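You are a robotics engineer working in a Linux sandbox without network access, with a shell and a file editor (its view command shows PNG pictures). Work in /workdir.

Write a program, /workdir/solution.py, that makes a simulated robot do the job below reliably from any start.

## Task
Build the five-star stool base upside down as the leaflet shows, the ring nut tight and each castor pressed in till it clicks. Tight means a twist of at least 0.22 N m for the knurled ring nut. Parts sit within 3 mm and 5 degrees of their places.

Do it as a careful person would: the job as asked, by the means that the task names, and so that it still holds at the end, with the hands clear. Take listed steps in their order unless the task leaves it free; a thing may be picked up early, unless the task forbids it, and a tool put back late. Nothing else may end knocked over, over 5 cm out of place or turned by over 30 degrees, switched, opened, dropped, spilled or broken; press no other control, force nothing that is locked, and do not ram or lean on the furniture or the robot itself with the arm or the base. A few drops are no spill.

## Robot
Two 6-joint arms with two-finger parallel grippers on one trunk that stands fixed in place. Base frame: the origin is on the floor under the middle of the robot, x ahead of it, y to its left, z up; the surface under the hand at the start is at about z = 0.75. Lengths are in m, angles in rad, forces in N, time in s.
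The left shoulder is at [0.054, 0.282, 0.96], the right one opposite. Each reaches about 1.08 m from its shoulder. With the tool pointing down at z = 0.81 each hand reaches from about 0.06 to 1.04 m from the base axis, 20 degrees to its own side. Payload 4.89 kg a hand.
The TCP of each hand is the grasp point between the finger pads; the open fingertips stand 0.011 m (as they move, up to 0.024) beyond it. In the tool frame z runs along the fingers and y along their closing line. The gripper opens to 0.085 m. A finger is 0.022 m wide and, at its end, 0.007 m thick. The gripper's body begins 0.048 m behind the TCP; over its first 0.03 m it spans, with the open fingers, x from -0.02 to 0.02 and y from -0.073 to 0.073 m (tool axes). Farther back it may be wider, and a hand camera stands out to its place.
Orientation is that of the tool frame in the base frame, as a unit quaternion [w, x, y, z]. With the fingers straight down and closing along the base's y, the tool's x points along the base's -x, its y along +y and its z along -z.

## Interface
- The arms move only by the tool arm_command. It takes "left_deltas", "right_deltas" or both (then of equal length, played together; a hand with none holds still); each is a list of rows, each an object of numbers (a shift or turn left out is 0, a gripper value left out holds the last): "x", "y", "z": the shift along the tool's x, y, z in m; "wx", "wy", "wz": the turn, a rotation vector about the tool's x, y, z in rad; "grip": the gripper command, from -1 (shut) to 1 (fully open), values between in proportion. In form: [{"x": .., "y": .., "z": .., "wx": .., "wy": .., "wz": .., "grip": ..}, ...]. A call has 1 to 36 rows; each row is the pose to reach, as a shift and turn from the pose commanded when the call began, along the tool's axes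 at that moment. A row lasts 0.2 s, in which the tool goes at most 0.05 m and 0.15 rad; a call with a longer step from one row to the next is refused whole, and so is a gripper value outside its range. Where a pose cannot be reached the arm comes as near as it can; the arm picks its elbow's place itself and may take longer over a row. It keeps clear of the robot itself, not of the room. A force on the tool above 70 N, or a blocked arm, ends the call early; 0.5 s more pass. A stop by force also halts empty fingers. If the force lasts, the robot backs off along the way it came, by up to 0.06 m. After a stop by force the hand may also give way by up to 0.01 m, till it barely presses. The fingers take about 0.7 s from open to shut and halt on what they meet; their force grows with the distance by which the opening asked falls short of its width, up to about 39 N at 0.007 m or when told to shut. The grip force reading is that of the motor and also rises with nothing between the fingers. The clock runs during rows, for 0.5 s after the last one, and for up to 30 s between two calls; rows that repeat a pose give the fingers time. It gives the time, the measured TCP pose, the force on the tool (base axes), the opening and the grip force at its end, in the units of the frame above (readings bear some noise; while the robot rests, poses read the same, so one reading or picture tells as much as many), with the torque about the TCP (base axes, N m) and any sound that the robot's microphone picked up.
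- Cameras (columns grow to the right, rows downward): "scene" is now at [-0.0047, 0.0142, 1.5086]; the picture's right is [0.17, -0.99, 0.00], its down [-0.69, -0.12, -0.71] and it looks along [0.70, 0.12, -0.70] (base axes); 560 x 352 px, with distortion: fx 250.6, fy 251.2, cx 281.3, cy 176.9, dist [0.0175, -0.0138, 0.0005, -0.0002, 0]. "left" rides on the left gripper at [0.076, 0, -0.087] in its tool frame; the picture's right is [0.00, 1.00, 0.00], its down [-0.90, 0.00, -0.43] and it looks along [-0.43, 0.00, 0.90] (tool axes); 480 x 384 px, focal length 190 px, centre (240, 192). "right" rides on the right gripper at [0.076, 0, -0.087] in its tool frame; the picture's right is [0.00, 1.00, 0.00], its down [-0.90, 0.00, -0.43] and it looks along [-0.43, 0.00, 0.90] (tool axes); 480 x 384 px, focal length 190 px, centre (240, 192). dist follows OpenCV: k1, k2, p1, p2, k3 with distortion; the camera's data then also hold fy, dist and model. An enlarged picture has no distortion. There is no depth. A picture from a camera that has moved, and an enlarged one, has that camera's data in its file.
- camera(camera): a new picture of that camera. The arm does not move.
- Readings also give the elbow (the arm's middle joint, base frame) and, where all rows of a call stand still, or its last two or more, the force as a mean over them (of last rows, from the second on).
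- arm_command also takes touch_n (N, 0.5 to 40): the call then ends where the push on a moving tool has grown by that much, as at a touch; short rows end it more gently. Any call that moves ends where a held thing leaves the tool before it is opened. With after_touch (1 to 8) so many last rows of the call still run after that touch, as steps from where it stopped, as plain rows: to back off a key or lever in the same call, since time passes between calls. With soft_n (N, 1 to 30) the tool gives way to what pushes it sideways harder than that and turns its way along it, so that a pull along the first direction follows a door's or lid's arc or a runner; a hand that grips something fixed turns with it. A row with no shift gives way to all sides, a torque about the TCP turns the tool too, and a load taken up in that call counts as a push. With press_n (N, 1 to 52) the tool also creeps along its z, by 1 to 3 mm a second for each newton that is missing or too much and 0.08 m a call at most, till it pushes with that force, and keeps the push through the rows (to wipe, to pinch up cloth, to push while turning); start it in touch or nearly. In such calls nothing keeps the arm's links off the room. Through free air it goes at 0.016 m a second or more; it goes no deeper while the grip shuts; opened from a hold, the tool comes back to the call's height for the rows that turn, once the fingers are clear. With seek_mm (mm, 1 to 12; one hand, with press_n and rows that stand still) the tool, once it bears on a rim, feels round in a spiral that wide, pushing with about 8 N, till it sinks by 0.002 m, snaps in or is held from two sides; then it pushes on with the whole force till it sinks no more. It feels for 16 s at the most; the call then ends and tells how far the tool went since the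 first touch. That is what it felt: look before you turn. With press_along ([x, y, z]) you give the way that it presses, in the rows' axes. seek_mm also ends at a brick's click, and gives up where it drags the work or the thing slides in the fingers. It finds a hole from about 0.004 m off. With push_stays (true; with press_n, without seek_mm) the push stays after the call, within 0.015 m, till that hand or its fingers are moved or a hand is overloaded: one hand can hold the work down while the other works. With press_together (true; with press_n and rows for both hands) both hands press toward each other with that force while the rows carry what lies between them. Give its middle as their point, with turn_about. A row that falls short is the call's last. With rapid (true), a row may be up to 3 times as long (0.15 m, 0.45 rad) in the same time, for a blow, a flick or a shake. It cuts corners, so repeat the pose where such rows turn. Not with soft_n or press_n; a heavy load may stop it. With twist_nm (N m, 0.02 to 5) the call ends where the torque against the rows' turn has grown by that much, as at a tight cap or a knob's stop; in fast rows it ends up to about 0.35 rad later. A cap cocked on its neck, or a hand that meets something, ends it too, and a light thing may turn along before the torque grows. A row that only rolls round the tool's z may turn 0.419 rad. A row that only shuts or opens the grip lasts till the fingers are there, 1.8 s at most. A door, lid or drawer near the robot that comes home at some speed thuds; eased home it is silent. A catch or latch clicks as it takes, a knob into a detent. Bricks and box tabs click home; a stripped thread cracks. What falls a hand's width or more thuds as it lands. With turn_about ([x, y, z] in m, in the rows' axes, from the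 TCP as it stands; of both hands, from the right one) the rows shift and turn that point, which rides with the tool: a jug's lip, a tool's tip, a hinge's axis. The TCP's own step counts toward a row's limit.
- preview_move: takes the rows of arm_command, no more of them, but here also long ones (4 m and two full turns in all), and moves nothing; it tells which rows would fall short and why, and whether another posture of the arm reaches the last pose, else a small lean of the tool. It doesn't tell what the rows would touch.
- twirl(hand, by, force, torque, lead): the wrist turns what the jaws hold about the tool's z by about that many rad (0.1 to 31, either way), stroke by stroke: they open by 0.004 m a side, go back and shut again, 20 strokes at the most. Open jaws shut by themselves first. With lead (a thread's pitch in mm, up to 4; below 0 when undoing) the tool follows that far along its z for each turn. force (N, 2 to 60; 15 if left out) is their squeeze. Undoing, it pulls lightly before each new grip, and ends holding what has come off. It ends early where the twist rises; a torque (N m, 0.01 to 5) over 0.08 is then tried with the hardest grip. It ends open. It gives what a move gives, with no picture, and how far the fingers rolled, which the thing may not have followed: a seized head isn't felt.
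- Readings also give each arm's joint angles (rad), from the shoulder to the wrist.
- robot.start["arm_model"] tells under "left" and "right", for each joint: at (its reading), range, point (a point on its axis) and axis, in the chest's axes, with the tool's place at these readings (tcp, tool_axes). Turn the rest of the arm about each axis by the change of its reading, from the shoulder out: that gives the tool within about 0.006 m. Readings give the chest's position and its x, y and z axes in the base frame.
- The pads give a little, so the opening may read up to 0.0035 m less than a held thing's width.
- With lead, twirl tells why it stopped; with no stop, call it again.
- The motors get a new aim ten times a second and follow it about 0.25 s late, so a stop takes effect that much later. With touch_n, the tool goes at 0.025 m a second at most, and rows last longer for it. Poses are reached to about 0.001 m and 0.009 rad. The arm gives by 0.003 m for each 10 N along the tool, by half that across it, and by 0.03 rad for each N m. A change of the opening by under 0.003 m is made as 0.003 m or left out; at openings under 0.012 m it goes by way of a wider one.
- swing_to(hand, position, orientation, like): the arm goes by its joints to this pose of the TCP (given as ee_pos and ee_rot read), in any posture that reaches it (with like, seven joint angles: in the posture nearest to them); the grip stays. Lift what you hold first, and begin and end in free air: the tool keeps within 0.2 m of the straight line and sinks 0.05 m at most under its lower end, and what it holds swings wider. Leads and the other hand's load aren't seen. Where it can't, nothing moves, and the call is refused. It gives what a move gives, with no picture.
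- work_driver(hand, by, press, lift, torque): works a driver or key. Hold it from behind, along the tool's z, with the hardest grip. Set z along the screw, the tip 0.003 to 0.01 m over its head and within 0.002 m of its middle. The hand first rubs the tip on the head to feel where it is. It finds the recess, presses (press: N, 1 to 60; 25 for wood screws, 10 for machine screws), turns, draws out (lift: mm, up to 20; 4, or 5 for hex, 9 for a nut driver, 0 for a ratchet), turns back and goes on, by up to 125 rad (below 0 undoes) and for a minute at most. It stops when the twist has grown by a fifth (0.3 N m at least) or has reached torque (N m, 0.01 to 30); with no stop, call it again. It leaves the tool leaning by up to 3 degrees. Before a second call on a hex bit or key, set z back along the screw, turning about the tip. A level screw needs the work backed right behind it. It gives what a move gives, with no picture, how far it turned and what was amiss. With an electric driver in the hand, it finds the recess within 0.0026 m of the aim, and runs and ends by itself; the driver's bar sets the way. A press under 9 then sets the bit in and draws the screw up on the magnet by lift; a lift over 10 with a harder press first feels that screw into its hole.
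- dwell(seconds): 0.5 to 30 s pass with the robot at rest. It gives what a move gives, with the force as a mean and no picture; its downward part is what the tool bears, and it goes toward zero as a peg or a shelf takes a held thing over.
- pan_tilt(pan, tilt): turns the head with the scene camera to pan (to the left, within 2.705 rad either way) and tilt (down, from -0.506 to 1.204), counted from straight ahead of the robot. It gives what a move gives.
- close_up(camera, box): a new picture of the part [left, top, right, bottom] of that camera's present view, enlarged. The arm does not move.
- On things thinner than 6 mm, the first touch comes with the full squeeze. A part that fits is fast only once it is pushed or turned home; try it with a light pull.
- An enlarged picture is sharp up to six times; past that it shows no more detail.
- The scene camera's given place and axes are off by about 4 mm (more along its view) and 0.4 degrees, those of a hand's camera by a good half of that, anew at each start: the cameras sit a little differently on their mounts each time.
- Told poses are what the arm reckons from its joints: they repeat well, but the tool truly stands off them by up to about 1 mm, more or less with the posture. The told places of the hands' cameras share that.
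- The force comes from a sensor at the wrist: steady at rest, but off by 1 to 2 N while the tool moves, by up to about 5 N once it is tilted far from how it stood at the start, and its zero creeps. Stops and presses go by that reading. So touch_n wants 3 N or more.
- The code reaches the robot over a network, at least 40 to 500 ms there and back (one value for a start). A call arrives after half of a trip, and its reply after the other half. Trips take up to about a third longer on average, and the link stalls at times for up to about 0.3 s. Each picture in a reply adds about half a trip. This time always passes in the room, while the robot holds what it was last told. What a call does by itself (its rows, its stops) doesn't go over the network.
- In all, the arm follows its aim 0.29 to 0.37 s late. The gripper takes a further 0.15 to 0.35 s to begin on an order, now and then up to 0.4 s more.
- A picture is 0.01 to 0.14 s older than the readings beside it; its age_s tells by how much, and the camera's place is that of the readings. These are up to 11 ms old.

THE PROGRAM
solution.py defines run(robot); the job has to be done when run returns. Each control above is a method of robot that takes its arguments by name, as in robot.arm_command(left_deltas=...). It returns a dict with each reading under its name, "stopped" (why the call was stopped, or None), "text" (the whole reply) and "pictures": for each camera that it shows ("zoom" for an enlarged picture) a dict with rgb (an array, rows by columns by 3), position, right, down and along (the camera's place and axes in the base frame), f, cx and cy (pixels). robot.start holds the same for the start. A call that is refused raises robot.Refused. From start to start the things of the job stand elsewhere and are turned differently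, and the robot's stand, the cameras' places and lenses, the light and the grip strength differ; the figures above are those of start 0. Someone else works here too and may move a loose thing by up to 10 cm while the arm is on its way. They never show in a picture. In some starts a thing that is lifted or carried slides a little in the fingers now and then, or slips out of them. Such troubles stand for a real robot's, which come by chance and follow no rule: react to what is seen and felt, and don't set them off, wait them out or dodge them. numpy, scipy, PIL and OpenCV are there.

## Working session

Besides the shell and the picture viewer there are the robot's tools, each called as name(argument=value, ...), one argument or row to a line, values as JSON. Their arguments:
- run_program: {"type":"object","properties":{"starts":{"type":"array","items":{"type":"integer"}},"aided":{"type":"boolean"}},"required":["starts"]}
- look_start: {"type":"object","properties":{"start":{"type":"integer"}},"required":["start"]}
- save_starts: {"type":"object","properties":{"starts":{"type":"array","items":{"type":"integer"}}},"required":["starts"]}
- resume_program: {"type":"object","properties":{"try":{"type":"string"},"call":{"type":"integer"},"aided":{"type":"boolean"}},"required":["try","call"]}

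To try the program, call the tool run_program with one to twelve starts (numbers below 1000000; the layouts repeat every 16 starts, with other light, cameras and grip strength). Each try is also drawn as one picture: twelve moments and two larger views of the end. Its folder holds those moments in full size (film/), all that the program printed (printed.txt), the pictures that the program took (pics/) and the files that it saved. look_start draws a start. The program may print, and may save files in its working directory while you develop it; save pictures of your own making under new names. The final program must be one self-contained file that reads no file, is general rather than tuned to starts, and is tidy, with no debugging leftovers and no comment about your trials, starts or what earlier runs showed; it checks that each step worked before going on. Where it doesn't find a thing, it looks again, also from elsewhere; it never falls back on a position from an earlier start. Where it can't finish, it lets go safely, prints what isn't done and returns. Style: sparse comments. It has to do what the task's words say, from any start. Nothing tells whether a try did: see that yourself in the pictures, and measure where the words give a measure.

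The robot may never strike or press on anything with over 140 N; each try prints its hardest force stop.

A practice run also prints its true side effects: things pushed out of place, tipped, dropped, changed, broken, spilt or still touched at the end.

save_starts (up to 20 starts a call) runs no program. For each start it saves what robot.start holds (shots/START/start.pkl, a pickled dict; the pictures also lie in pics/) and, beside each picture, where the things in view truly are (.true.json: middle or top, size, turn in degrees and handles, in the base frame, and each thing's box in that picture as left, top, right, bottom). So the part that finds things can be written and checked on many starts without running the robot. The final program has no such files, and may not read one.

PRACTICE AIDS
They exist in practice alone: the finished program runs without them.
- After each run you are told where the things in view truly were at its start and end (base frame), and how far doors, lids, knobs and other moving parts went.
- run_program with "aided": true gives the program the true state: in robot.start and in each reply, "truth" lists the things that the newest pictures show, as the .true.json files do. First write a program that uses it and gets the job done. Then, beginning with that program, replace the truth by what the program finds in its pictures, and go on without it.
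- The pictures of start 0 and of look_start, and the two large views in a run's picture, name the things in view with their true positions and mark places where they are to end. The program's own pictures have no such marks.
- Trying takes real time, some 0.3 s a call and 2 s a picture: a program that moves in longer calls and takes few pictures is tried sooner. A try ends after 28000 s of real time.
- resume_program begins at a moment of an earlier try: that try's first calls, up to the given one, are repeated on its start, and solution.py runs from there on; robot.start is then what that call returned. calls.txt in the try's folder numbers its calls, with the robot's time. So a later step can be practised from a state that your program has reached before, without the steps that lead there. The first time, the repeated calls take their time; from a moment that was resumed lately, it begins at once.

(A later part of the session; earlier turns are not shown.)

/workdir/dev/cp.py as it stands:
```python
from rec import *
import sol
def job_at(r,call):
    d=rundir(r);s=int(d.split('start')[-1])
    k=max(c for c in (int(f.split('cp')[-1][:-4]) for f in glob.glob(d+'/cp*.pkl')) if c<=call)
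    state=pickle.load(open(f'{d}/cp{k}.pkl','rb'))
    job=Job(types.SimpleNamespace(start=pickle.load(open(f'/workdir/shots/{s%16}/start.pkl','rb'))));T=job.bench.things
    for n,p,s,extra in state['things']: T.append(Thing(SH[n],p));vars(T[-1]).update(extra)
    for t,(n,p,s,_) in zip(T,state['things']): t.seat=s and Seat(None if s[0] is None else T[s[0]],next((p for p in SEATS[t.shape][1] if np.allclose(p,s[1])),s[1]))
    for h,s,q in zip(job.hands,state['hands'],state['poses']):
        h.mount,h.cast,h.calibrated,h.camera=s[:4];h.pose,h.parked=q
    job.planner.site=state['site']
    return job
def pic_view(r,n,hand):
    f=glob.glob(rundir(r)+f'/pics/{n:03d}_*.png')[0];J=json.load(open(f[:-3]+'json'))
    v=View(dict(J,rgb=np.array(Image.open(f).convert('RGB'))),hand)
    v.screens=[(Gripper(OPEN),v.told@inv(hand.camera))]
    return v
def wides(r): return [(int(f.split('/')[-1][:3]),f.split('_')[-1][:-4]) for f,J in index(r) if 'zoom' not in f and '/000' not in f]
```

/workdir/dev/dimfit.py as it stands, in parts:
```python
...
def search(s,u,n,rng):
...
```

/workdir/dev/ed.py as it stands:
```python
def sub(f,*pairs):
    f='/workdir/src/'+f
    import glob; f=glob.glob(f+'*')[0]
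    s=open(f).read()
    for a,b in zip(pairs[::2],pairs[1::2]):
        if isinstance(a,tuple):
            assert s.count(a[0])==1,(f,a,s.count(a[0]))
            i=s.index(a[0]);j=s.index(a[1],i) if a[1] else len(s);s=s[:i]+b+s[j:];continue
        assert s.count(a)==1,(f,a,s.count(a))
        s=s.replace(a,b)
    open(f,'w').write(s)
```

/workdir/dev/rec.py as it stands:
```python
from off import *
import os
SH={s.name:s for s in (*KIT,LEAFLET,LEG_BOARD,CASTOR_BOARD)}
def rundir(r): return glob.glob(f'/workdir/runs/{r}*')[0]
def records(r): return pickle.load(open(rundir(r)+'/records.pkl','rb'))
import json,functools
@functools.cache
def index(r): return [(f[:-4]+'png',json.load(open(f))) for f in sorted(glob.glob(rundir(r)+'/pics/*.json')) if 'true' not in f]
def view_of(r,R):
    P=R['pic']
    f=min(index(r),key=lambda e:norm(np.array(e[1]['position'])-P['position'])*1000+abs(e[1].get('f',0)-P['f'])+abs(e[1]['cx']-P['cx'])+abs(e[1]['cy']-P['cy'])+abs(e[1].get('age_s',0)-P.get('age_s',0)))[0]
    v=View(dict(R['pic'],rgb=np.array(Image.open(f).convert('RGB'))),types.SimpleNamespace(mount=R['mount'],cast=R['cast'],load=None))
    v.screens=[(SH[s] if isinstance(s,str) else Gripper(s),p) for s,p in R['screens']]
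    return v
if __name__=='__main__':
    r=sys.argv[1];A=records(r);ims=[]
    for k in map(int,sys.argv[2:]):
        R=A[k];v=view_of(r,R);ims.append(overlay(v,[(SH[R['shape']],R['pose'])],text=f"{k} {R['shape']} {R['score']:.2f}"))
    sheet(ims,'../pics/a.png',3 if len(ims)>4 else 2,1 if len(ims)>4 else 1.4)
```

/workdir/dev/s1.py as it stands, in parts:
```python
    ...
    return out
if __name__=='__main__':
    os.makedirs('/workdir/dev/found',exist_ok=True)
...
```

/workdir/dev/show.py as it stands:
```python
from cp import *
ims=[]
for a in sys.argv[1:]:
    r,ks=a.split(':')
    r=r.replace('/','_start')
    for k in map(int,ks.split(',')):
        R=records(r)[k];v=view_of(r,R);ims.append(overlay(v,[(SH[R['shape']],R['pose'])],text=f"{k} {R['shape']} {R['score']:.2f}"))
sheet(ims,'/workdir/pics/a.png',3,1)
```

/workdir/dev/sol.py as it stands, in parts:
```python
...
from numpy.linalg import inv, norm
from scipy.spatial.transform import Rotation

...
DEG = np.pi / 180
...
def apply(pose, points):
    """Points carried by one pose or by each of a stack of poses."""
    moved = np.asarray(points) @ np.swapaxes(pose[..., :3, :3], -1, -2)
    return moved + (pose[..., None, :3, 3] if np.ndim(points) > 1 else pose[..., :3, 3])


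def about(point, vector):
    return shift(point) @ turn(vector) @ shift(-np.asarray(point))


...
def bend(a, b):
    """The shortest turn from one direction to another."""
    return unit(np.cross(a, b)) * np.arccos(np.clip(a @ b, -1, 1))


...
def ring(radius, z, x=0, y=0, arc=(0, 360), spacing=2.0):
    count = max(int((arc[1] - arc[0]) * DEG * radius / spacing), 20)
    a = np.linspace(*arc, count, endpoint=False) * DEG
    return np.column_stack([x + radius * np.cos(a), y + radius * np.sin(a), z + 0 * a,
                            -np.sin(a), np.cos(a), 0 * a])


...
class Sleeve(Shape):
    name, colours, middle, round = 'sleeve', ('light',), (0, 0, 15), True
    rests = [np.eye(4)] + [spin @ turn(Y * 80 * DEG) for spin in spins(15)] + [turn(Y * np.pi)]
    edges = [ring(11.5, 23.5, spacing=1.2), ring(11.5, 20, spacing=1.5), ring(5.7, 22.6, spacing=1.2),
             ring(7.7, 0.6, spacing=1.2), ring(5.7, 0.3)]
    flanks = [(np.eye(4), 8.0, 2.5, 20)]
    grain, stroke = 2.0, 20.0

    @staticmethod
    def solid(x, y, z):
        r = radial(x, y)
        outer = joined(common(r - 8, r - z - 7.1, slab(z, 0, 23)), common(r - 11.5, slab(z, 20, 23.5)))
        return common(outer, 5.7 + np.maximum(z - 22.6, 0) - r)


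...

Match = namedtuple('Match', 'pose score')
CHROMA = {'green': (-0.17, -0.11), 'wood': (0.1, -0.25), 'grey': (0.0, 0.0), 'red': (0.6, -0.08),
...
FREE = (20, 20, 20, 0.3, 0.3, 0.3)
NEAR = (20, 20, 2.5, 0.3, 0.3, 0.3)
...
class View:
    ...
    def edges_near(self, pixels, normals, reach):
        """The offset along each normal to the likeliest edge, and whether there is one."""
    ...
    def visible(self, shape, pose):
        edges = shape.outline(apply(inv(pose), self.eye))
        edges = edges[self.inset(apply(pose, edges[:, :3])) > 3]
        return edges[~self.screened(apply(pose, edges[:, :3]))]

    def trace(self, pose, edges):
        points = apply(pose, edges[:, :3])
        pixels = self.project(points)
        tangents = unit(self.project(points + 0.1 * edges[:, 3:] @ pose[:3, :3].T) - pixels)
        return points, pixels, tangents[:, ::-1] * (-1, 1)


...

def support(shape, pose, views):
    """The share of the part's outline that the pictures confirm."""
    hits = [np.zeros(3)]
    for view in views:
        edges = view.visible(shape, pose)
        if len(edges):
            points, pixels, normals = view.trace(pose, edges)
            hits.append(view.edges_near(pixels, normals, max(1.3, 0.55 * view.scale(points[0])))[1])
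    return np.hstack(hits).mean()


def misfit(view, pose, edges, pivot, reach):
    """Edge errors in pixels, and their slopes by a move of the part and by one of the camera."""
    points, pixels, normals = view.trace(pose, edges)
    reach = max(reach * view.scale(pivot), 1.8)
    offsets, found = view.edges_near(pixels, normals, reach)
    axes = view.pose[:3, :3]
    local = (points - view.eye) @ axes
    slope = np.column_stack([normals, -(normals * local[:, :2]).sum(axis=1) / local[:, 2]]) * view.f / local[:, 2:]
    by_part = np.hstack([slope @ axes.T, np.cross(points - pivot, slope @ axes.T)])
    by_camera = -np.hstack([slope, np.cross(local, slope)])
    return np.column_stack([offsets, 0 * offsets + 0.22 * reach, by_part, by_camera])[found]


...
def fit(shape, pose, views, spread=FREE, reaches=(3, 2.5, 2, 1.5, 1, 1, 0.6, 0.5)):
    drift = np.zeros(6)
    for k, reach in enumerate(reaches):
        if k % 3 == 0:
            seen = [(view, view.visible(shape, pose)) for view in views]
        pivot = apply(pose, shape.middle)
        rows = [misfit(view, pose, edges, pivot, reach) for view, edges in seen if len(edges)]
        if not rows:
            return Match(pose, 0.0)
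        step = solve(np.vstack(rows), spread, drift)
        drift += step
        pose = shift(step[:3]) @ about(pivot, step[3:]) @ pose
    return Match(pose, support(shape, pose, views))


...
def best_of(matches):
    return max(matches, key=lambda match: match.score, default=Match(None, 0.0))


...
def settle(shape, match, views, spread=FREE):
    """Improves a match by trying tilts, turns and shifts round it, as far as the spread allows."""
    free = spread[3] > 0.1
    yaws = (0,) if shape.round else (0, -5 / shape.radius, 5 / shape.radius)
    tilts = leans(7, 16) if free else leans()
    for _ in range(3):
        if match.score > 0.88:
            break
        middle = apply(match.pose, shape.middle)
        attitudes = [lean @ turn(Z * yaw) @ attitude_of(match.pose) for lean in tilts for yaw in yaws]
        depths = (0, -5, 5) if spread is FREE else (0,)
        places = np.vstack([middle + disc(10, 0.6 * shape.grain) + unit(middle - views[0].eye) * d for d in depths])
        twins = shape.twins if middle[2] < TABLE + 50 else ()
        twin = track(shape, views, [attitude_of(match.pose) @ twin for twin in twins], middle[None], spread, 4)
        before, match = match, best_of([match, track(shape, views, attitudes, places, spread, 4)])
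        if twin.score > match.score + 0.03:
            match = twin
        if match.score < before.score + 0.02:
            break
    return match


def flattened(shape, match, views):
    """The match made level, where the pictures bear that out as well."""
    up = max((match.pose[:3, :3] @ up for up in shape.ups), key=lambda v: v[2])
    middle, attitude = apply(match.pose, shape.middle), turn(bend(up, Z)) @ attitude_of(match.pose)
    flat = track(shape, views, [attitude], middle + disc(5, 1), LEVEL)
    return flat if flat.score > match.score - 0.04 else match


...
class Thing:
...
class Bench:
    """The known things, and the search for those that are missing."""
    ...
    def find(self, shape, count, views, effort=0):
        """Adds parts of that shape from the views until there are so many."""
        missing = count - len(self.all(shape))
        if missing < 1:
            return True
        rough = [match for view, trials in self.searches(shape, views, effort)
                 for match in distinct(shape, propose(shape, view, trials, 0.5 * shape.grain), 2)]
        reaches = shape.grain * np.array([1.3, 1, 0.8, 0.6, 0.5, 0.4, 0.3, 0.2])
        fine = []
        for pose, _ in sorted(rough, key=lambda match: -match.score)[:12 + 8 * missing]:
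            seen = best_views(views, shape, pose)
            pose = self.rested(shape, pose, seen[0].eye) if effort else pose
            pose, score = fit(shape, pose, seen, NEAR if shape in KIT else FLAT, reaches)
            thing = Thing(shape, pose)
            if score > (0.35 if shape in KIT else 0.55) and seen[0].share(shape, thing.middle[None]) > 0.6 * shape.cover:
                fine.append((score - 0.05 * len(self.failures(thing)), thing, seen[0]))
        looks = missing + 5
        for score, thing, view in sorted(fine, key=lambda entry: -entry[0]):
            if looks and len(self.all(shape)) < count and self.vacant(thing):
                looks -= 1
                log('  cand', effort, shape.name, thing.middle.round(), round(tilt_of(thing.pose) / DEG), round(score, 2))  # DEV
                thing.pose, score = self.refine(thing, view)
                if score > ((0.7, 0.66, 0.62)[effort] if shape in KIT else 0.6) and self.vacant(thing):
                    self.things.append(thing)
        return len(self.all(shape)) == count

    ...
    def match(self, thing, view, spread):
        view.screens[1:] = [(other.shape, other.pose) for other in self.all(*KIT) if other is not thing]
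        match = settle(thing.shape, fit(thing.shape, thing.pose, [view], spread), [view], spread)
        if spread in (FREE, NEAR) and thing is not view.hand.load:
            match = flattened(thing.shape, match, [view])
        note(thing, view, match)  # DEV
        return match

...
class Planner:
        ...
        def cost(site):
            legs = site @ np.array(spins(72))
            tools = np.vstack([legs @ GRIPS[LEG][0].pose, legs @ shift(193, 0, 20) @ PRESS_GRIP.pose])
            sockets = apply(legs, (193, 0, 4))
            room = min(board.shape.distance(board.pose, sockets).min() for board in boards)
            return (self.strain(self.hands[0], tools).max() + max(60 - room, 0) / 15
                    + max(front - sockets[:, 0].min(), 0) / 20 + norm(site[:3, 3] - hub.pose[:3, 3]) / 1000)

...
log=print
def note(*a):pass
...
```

View /workdir/pics/a.png

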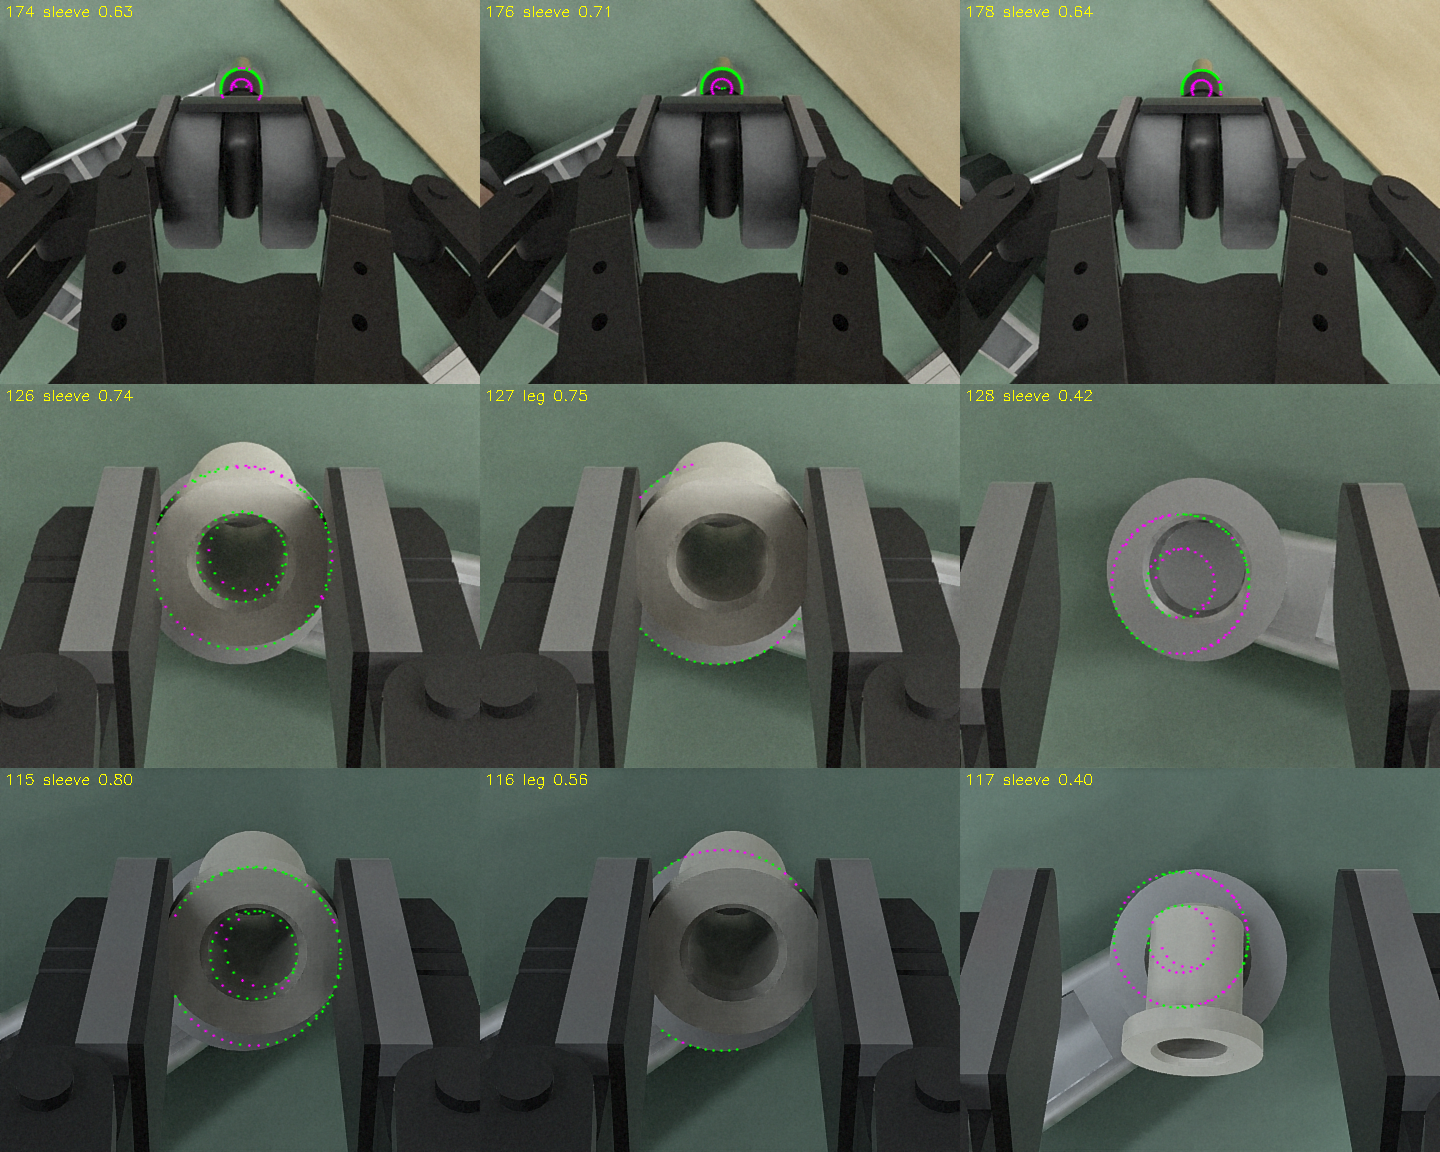

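```bash
cd /workdir && cat > held.py <<'EOF'
import sys,glob,re,collections
import numpy as np
R=collections.defaultdict(list)
for d in sorted(sum((glob.glob(f'runs/{a}*') for a in sys.argv[1:]),[])):
    cur=None
    for l in open(d+'/log.txt'):
        m=re.search(r'carry (.*) (left|right) cost.* to (seat|spot).*tilts (\S+) (\S+)',l)
        if m: cur=[m[1],m[3],round(float(m[5])),[],[],d[7:8]+'/'+d.split('start')[1]];R[tuple(cur[:3])].append(cur);continue
        if re.search('enter|SETBACK|  lay',l): cur=None
        m=re.search(r'see#(\d+) (.*?) (\d\.\d+) moved \[(.*?)\] \[(.*?)\]',l)
        if m and cur:
            if m[2]==cur[0]: cur[3].append((m[3][1:],round(np.linalg.norm(np.array(m[5].split(),float))),m[1]))
            else: cur[4].append((m[3][1:],round(np.linalg.norm(np.array(m[4].split(),float)))))
for k in sorted(R):
    if k[0] not in('sleeve','castor'):
        print(k,len(R[k]),'max rot',max([a[1] for c in R[k] for a in c[3]],default=0),'min',sorted(a[0] for c in R[k] for a in c[3])[:3],'parent',sorted(a[0] for c in R[k] for a in c[4][:1])[:3],sorted(a[0] for c in R[k] for a in c[4][1:])[:3]);continue
    print(k,len(R[k]))
    for c in R[k]:
        if any(a[1]>6 or a[0]<'.68' for a in c[3]) or any(a[1]>2 for a in c[4][1:]): print('     ',c[5],c[3][0][2],' '.join(f'{a}/{b}' for a,b,_ in c[3]),'|',' '.join(f'{a}/{b}' for a,b in c[4]))
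EOF
python3 held.py 019 021
```

```text
('castor', 'seat', 0) 13
      1/22 154 .82/9 .8/0 | .83/1 .64/0
      1/24 140 .76/17 .67/3 | .61/0 .53/7
      1/59 171 .83/15 .85/0 .84/9 .87/0 | .7/1 .63/3 .71/4 .64/9
      1/59 192 .87/13 .7/4 .69/1 | .78/2 .6/0 .71/0
('castor', 'seat', 38) 1
('castor', 'seat', 42) 1
('castor', 'seat', 45) 2
('castor', 'seat', 48) 28
('castor', 'seat', 51) 17
      1/22 165 .84/8 .81/0 | .9/1 .77/0
('castor', 'seat', 53) 2
      9/21 130 .84/24 .89/0 | .95/4 .93/1
      9/23 143 .86/7 .84/0 | .87/1 .79/0
('castor', 'seat', 54) 2
('castor', 'spot', 0) 5
('castor', 'spot', 15) 4
      1/51 256 .87/179 | 
      1/58 156 .8/7 | 
('castor', 'spot', 30) 5
      9/25 134 .9/22 .87/0 | 
      1/58 148 .66/1 | 
('castor', 'spot', 42) 1
('hub', 'spot', 0) 14 max rot 1 min ['.88', '.9', '.91'] parent ['.82', '.83', '.86'] []
('leg', 'seat', 0) 71 max rot 5 min ['.77', '.77', '.77'] parent ['.71', '.76', '.76'] ['.62', '.71', '.75']
('leg', 'seat', 30) 1 max rot 6 min ['.84', '.87'] parent ['.88'] ['.87']
('retaining plate', 'seat', 0) 14 max rot 1 min ['.85', '.85', '.86'] parent ['.61', '.63', '.7'] ['.41', '.55', '.57']
('retaining plate', 'seat', 20) 1 max rot 0 min ['.81', '.85'] parent ['.64'] ['.62']
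('retaining plate', 'seat', 30) 2 max rot 0 min ['.92', '.94', '.95'] parent ['.52', '.54'] ['.58', '.64']
('ring nut', 'seat', 0) 7 max rot 1 min ['.79', '.8', '.81'] parent ['.82', '.83', '.86'] ['.84', '.84', '.85']
('ring nut', 'seat', 10) 5 max rot 1 min ['.83', '.84', '.84'] parent ['.74', '.86', '.88'] ['.78', '.86', '.88']
('ring nut', 'seat', 20) 2 max rot 1 min ['.88', '.89', '.9'] parent ['.74', '.9'] ['.77', '.86']
('ring nut', 'spot', 0) 1 max rot 0 min [] parent ['.96'] []
('sleeve', 'seat', 0) 48
      9/21 93 .86/8 .86/4 | .87/2 .92/1
      9/24 75 .78/20 .86/21 .86/0 | .81/3 .89/5 .96/1
      1/49 98 .83/4 .81/7 | .93/2 .92/0
      1/49 119 .82/1 .78/0 | .9/3 .86/3
      1/50 117 .81/9 .8/1 | .89/3 .9/0
      1/58 95 .83/0 .86/4 | .84/3 .96/4
      1/59 138 .85/16 .87/2 | .73/2 .63/2
('sleeve', 'seat', 10) 14
      1/20 115 .84/4 .84/8 | .79/4 .75/0
      1/24 120 .78/0 .89/15 .88/13 .85/28 | .84/2 .79/0 .82/2 .83/1
      1/51 109 .8/1 .84/19 .8/10 .8/7 | .92/0 .88/0 .83/0 .56/0
      1/59 124 .84/30 .74/7 | .89/1 .75/3
('sleeve', 'seat', 20) 5
      1/20 129 .84/10 .89/0 | .73/1 .75/1
('sleeve', 'seat', 30) 4
      9/24 123 .89/10 .93/1 | .92/2 .85/0
('sleeve', 'seat', 50) 2
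      9/20 99 .88/9 .89/2 | .86/1 .91/1
      9/24 105 .86/19 .89/1 | .93/3 .87/1
('sleeve', 'spot', 0) 2
      1/59 160 .82/8 | 
('sleeve', 'spot', 10) 1
('sleeve', 'spot', 20) 1
('sleeve', 'spot', 30) 2
('sleeve', 'spot', 50) 4
      1/22 129 .91/8 | 
```

```bash
cd /workdir/dev && export OMP_NUM_THREADS=1 OPENBLAS_NUM_THREADS=1 && python3 show.py 021/59:171,173,177,192,194,196 021/24:140,142 021/22:154; grep -n -A7 "see#143" ../runs/021_start24/log.txt | cut -c1-150
```

```text
316:[382 t681 c74]   see#143 sleeve 0.53 moved [-6.16  3.73  0.  ] [-0. -0.  0.] at [788.16 469.55 763.18] tilt 0.0
317-[382 t681 c74] SETBACK the sleeve is not where it was
318-[384 t686 c74]   see#144 castor 0.73 moved [-0.27  1.51  4.14] [-0.43  0.5   0.  ] at [818.86 -56.61 782.93] tilt 8.51
319-[384 t686 c74]   lay 1 [-0.66  0.58 -0.13]
320-[386 t689 c74]    STOP arm_command stopped in row 1 (left hand): TOUCH
321-[390 t698 c75]   star 0.78 [ 0.18 -0.08  0.  ] 0.0
322-[390 t698 c75]   see#145 leg 0.78 moved [0.61 1.68 0.01] [-0.    0.   -0.14] at [728.44 281.11 749.56] tilt 0.0
323-[390 t698 c75]   see#146 leg 0.75 moved [-0.24  0.94  0.01] [-0.   -0.   -0.08] at [730.98 280.05 749.61] tilt 0.0
```

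View /workdir/pics/a.png

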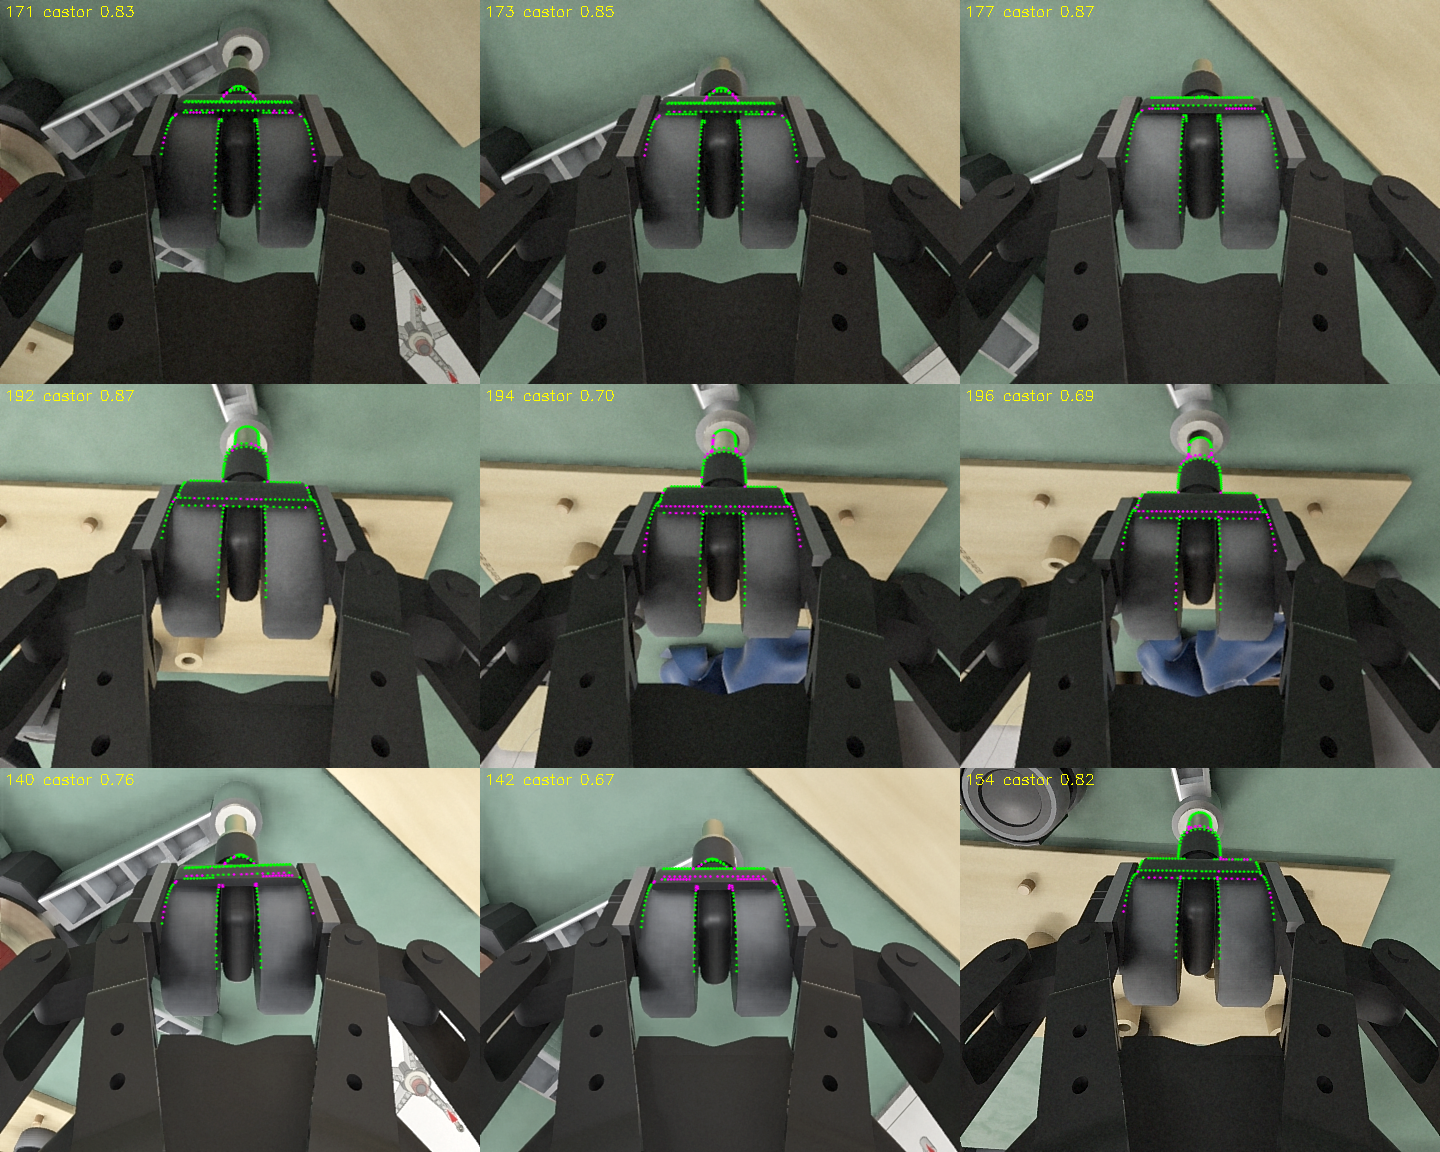

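```bash
cd /workdir/dev && export OMP_NUM_THREADS=1 OPENBLAS_NUM_THREADS=1 && cat > e1.py <<'EOF'
from ed import sub
sub('20',"""             ring(7.7, 0.6, spacing=1.2), ring(5.7, 0.3)]""","""             ring(7.7, 0.6, spacing=0.8), ring(5.7, 0.3, spacing=1.2)]""")
sub('30',"Match = namedtuple('Match', 'pose score')","Match = namedtuple('Match', 'pose score weight', defaults=(None, 0.0, 0.0))",
('def support(','def misfit'),'''def support(shape, pose, views):
    """The score is the share of the outline that the pictures confirm; the weight also grows with its length."""
    hits, length = [np.zeros(3)], 0
    for view in views:
        edges = view.visible(shape, pose)
        if len(edges):
            points, pixels, normals = view.trace(pose, edges)
            scale = view.scale(points.mean(axis=0))
            offsets, found = view.edges_near(pixels, normals, max(1.3, 0.55 * scale))
            spots = (pixels + normals * offsets[:, None])[found] / scale
            length += (1 / np.maximum(1 - cdist(spots, spots), 0).sum(axis=1)).sum()
            hits.append(found)
    score = np.hstack(hits).mean()
    return Match(pose, score, length * score ** 1.3)


''',"            return Match(pose, 0.0)","            return Match(pose)",
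"""about(pivot, step[3:]) @ pose
    return Match(pose, support(shape, pose, views))""","""about(pivot, step[3:]) @ pose
    return support(shape, pose, views)""",
"    return Match(pose, support(shape, pose, views))","    return support(shape, pose, views)",
"key=lambda match: match.score, default=Match(None, 0.0))","key=lambda match: match.weight, default=Match())",
"        if twin.score > match.score + 0.03:","        if twin.weight > 1.08 * match.weight:",
"        if match.score < before.score + 0.02:","        if match.weight <= 1.05 * before.weight:",
"flat.score > match.score - 0.04","flat.weight > 0.9 * match.weight",
"def flattened(",'''def pivoted(shape, pose, tool, views):
    """The best match of a held part, which may have turned between the pads."""
    matches = [fit(shape, about(tool[:3, 3] + 12 * tool[:3, 2], tool[:3, 1] * angle * DEG) @ pose, views)
               for angle in (0, -5, 5, -10, 10, -16, 16, -23, 23)]
    match = best_of(matches)
    return matches[0] if matches[0].weight > 0.95 * match.weight else match


def flattened(''')
sub('10',"from scipy.spatial.transform","from scipy.spatial.distance import cdist\nfrom scipy.spatial.transform")
sub('40',"for pose, _ in sorted(rough","for pose, *_ in sorted(rough","pose, score = fit(","pose, score, _ = fit(","thing.pose, score = self.refine","thing.pose, score, _ = self.refine",
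('        match = settle(thing.shape, fit(','        note(thing'),'''        shape, held = thing.shape, thing is view.hand.load
        match = pivoted(shape, thing.pose, view.hand.pose, [view]) if held else fit(shape, thing.pose, [view], spread)
        if not held or match.score < 0.68:
            match = settle(shape, match, [view], spread)
        if not held and spread in (FREE, NEAR):
            match = flattened(shape, match, [view])
''')
EOF
python3 e1.py; cat > t3.py <<'EOF'
from cp import *
import re,multiprocessing as mp
def cases(r):
    cur=None;C=[]
    for l in open(rundir(r)+'/log.txt'):
        m=re.search(r'carry (.*) (left|right) cost.* to (seat|spot).*tilts (\S+) (\S+)',l)
        if m: cur=[m[1],round(float(m[5])),[]];C.append(cur);continue
        if re.search('enter|SETBACK|  lay',l): cur=None
        m=re.search(r'see#(\d+) (.*?) (\d\.\d+) moved',l)
        if m and cur and m[2]==cur[0]: cur[2].append(int(m[1]))
    return [c for c in C if c[0] in('sleeve','castor') and len(c[2])>1]
def one(r):
    A=records(r);out=[];N=0
    for name,tilt,ks in cases(r):
        sh=SH[name];res=[];hold0=None
        for k in ks:
            R=A[k];v=view_of(r,R);tool=v.screens[0][1]
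            if hold0 is None: hold0=hold=inv(tool)@R['before']
            if norm(apply(hold0,sh.middle))>50: break
            b=Bench();b.things=[Thing(s,p) for s,p in v.screens[1:]];t=Thing(sh,tool@hold);v.hand.load=t;v.hand.pose=tool
            m=b.match(t,v,FREE);hold=inv(tool)@m.pose
            res.append((k,m,hold,inv(tool)@R['pose'],R['score']))
        if len(res)<2: continue
        N+=1
        ang=lambda a,b:norm(bend(a[:3,2],b[:3,2]))/DEG
        if max(ang(x[2],res[0][2]) for x in res)>3.5 or max(ang(x[2],x[3]) for x in res)>5 or min(x[1].score for x in res)<.68:
            out.append(f'{r} {name} {tilt}: '+' | '.join(f'#{k} {m.score:.2f}/{m.weight:.0f} {ang(h,hold0):.0f} (was {s:.2f} {ang(o,hold0):.0f})' for k,m,h,o,s in res))
    return '\n'.join(out+[f'{r} n={N}'])
if __name__=='__main__':
    cv2.setNumThreads(1)
    for o in mp.Pool(2).imap(one,[d.split('/')[-1] for a in sys.argv[1:] for d in sorted(glob.glob(f'/workdir/runs/{a}*'))]):
        o='\n'.join(l for l in o.split('\n') if ' n=' not in l)
        if o: print(o.replace('_start','/'),flush=True)
EOF
time python3 t3.py 019 021
```

```text
019/21 castor 53: #130 0.48/72 15 (was 0.84 24) | #132 0.75/161 13 (was 0.89 24)
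019/24 sleeve 0: #75 0.78/74 0 (was 0.78 20) | #77 0.85/88 0 (was 0.86 0) | #79 0.88/95 0 (was 0.86 0)
019/24 sleeve 50: #105 0.89/86 4 (was 0.86 19) | #107 0.86/74 1 (was 0.89 19)
019/24 sleeve 30: #123 0.89/81 1 (was 0.89 10) | #125 0.89/81 6 (was 0.93 10)
021/24 sleeve 10: #120 0.79/71 0 (was 0.78 0) | #122 0.84/83 7 (was 0.89 14) | #124 0.81/75 0 (was 0.88 28) | #126 0.84/81 0 (was 0.85 0)
021/24 castor 0: #140 0.83/128 11 (was 0.76 17) | #142 0.85/137 10 (was 0.67 17)
021/51 sleeve 10: #109 0.80/73 1 (was 0.80 1) | #111 0.85/85 7 (was 0.84 19) | #113 0.76/64 1 (was 0.80 28) | #115 0.76/62 1 (was 0.80 25)
021/59 sleeve 10: #124 0.77/66 0 (was 0.84 30) | #126 0.74/62 2 (was 0.74 24)
021/59 castor 0: #171 0.79/125 2 (was 0.83 15) | #173 0.79/124 2 (was 0.85 15) | #175 0.80/128 2 (was 0.84 24) | #177 0.89/158 2 (was 0.87 24)
021/59 castor 0: #192 0.82/125 13 (was 0.87 13) | #194 0.68/85 17 (was 0.70 16) | #196 0.66/78 22 (was 0.69 16)
real	0m42.944s
user	1m14.367s
sys	0m0.802s
```

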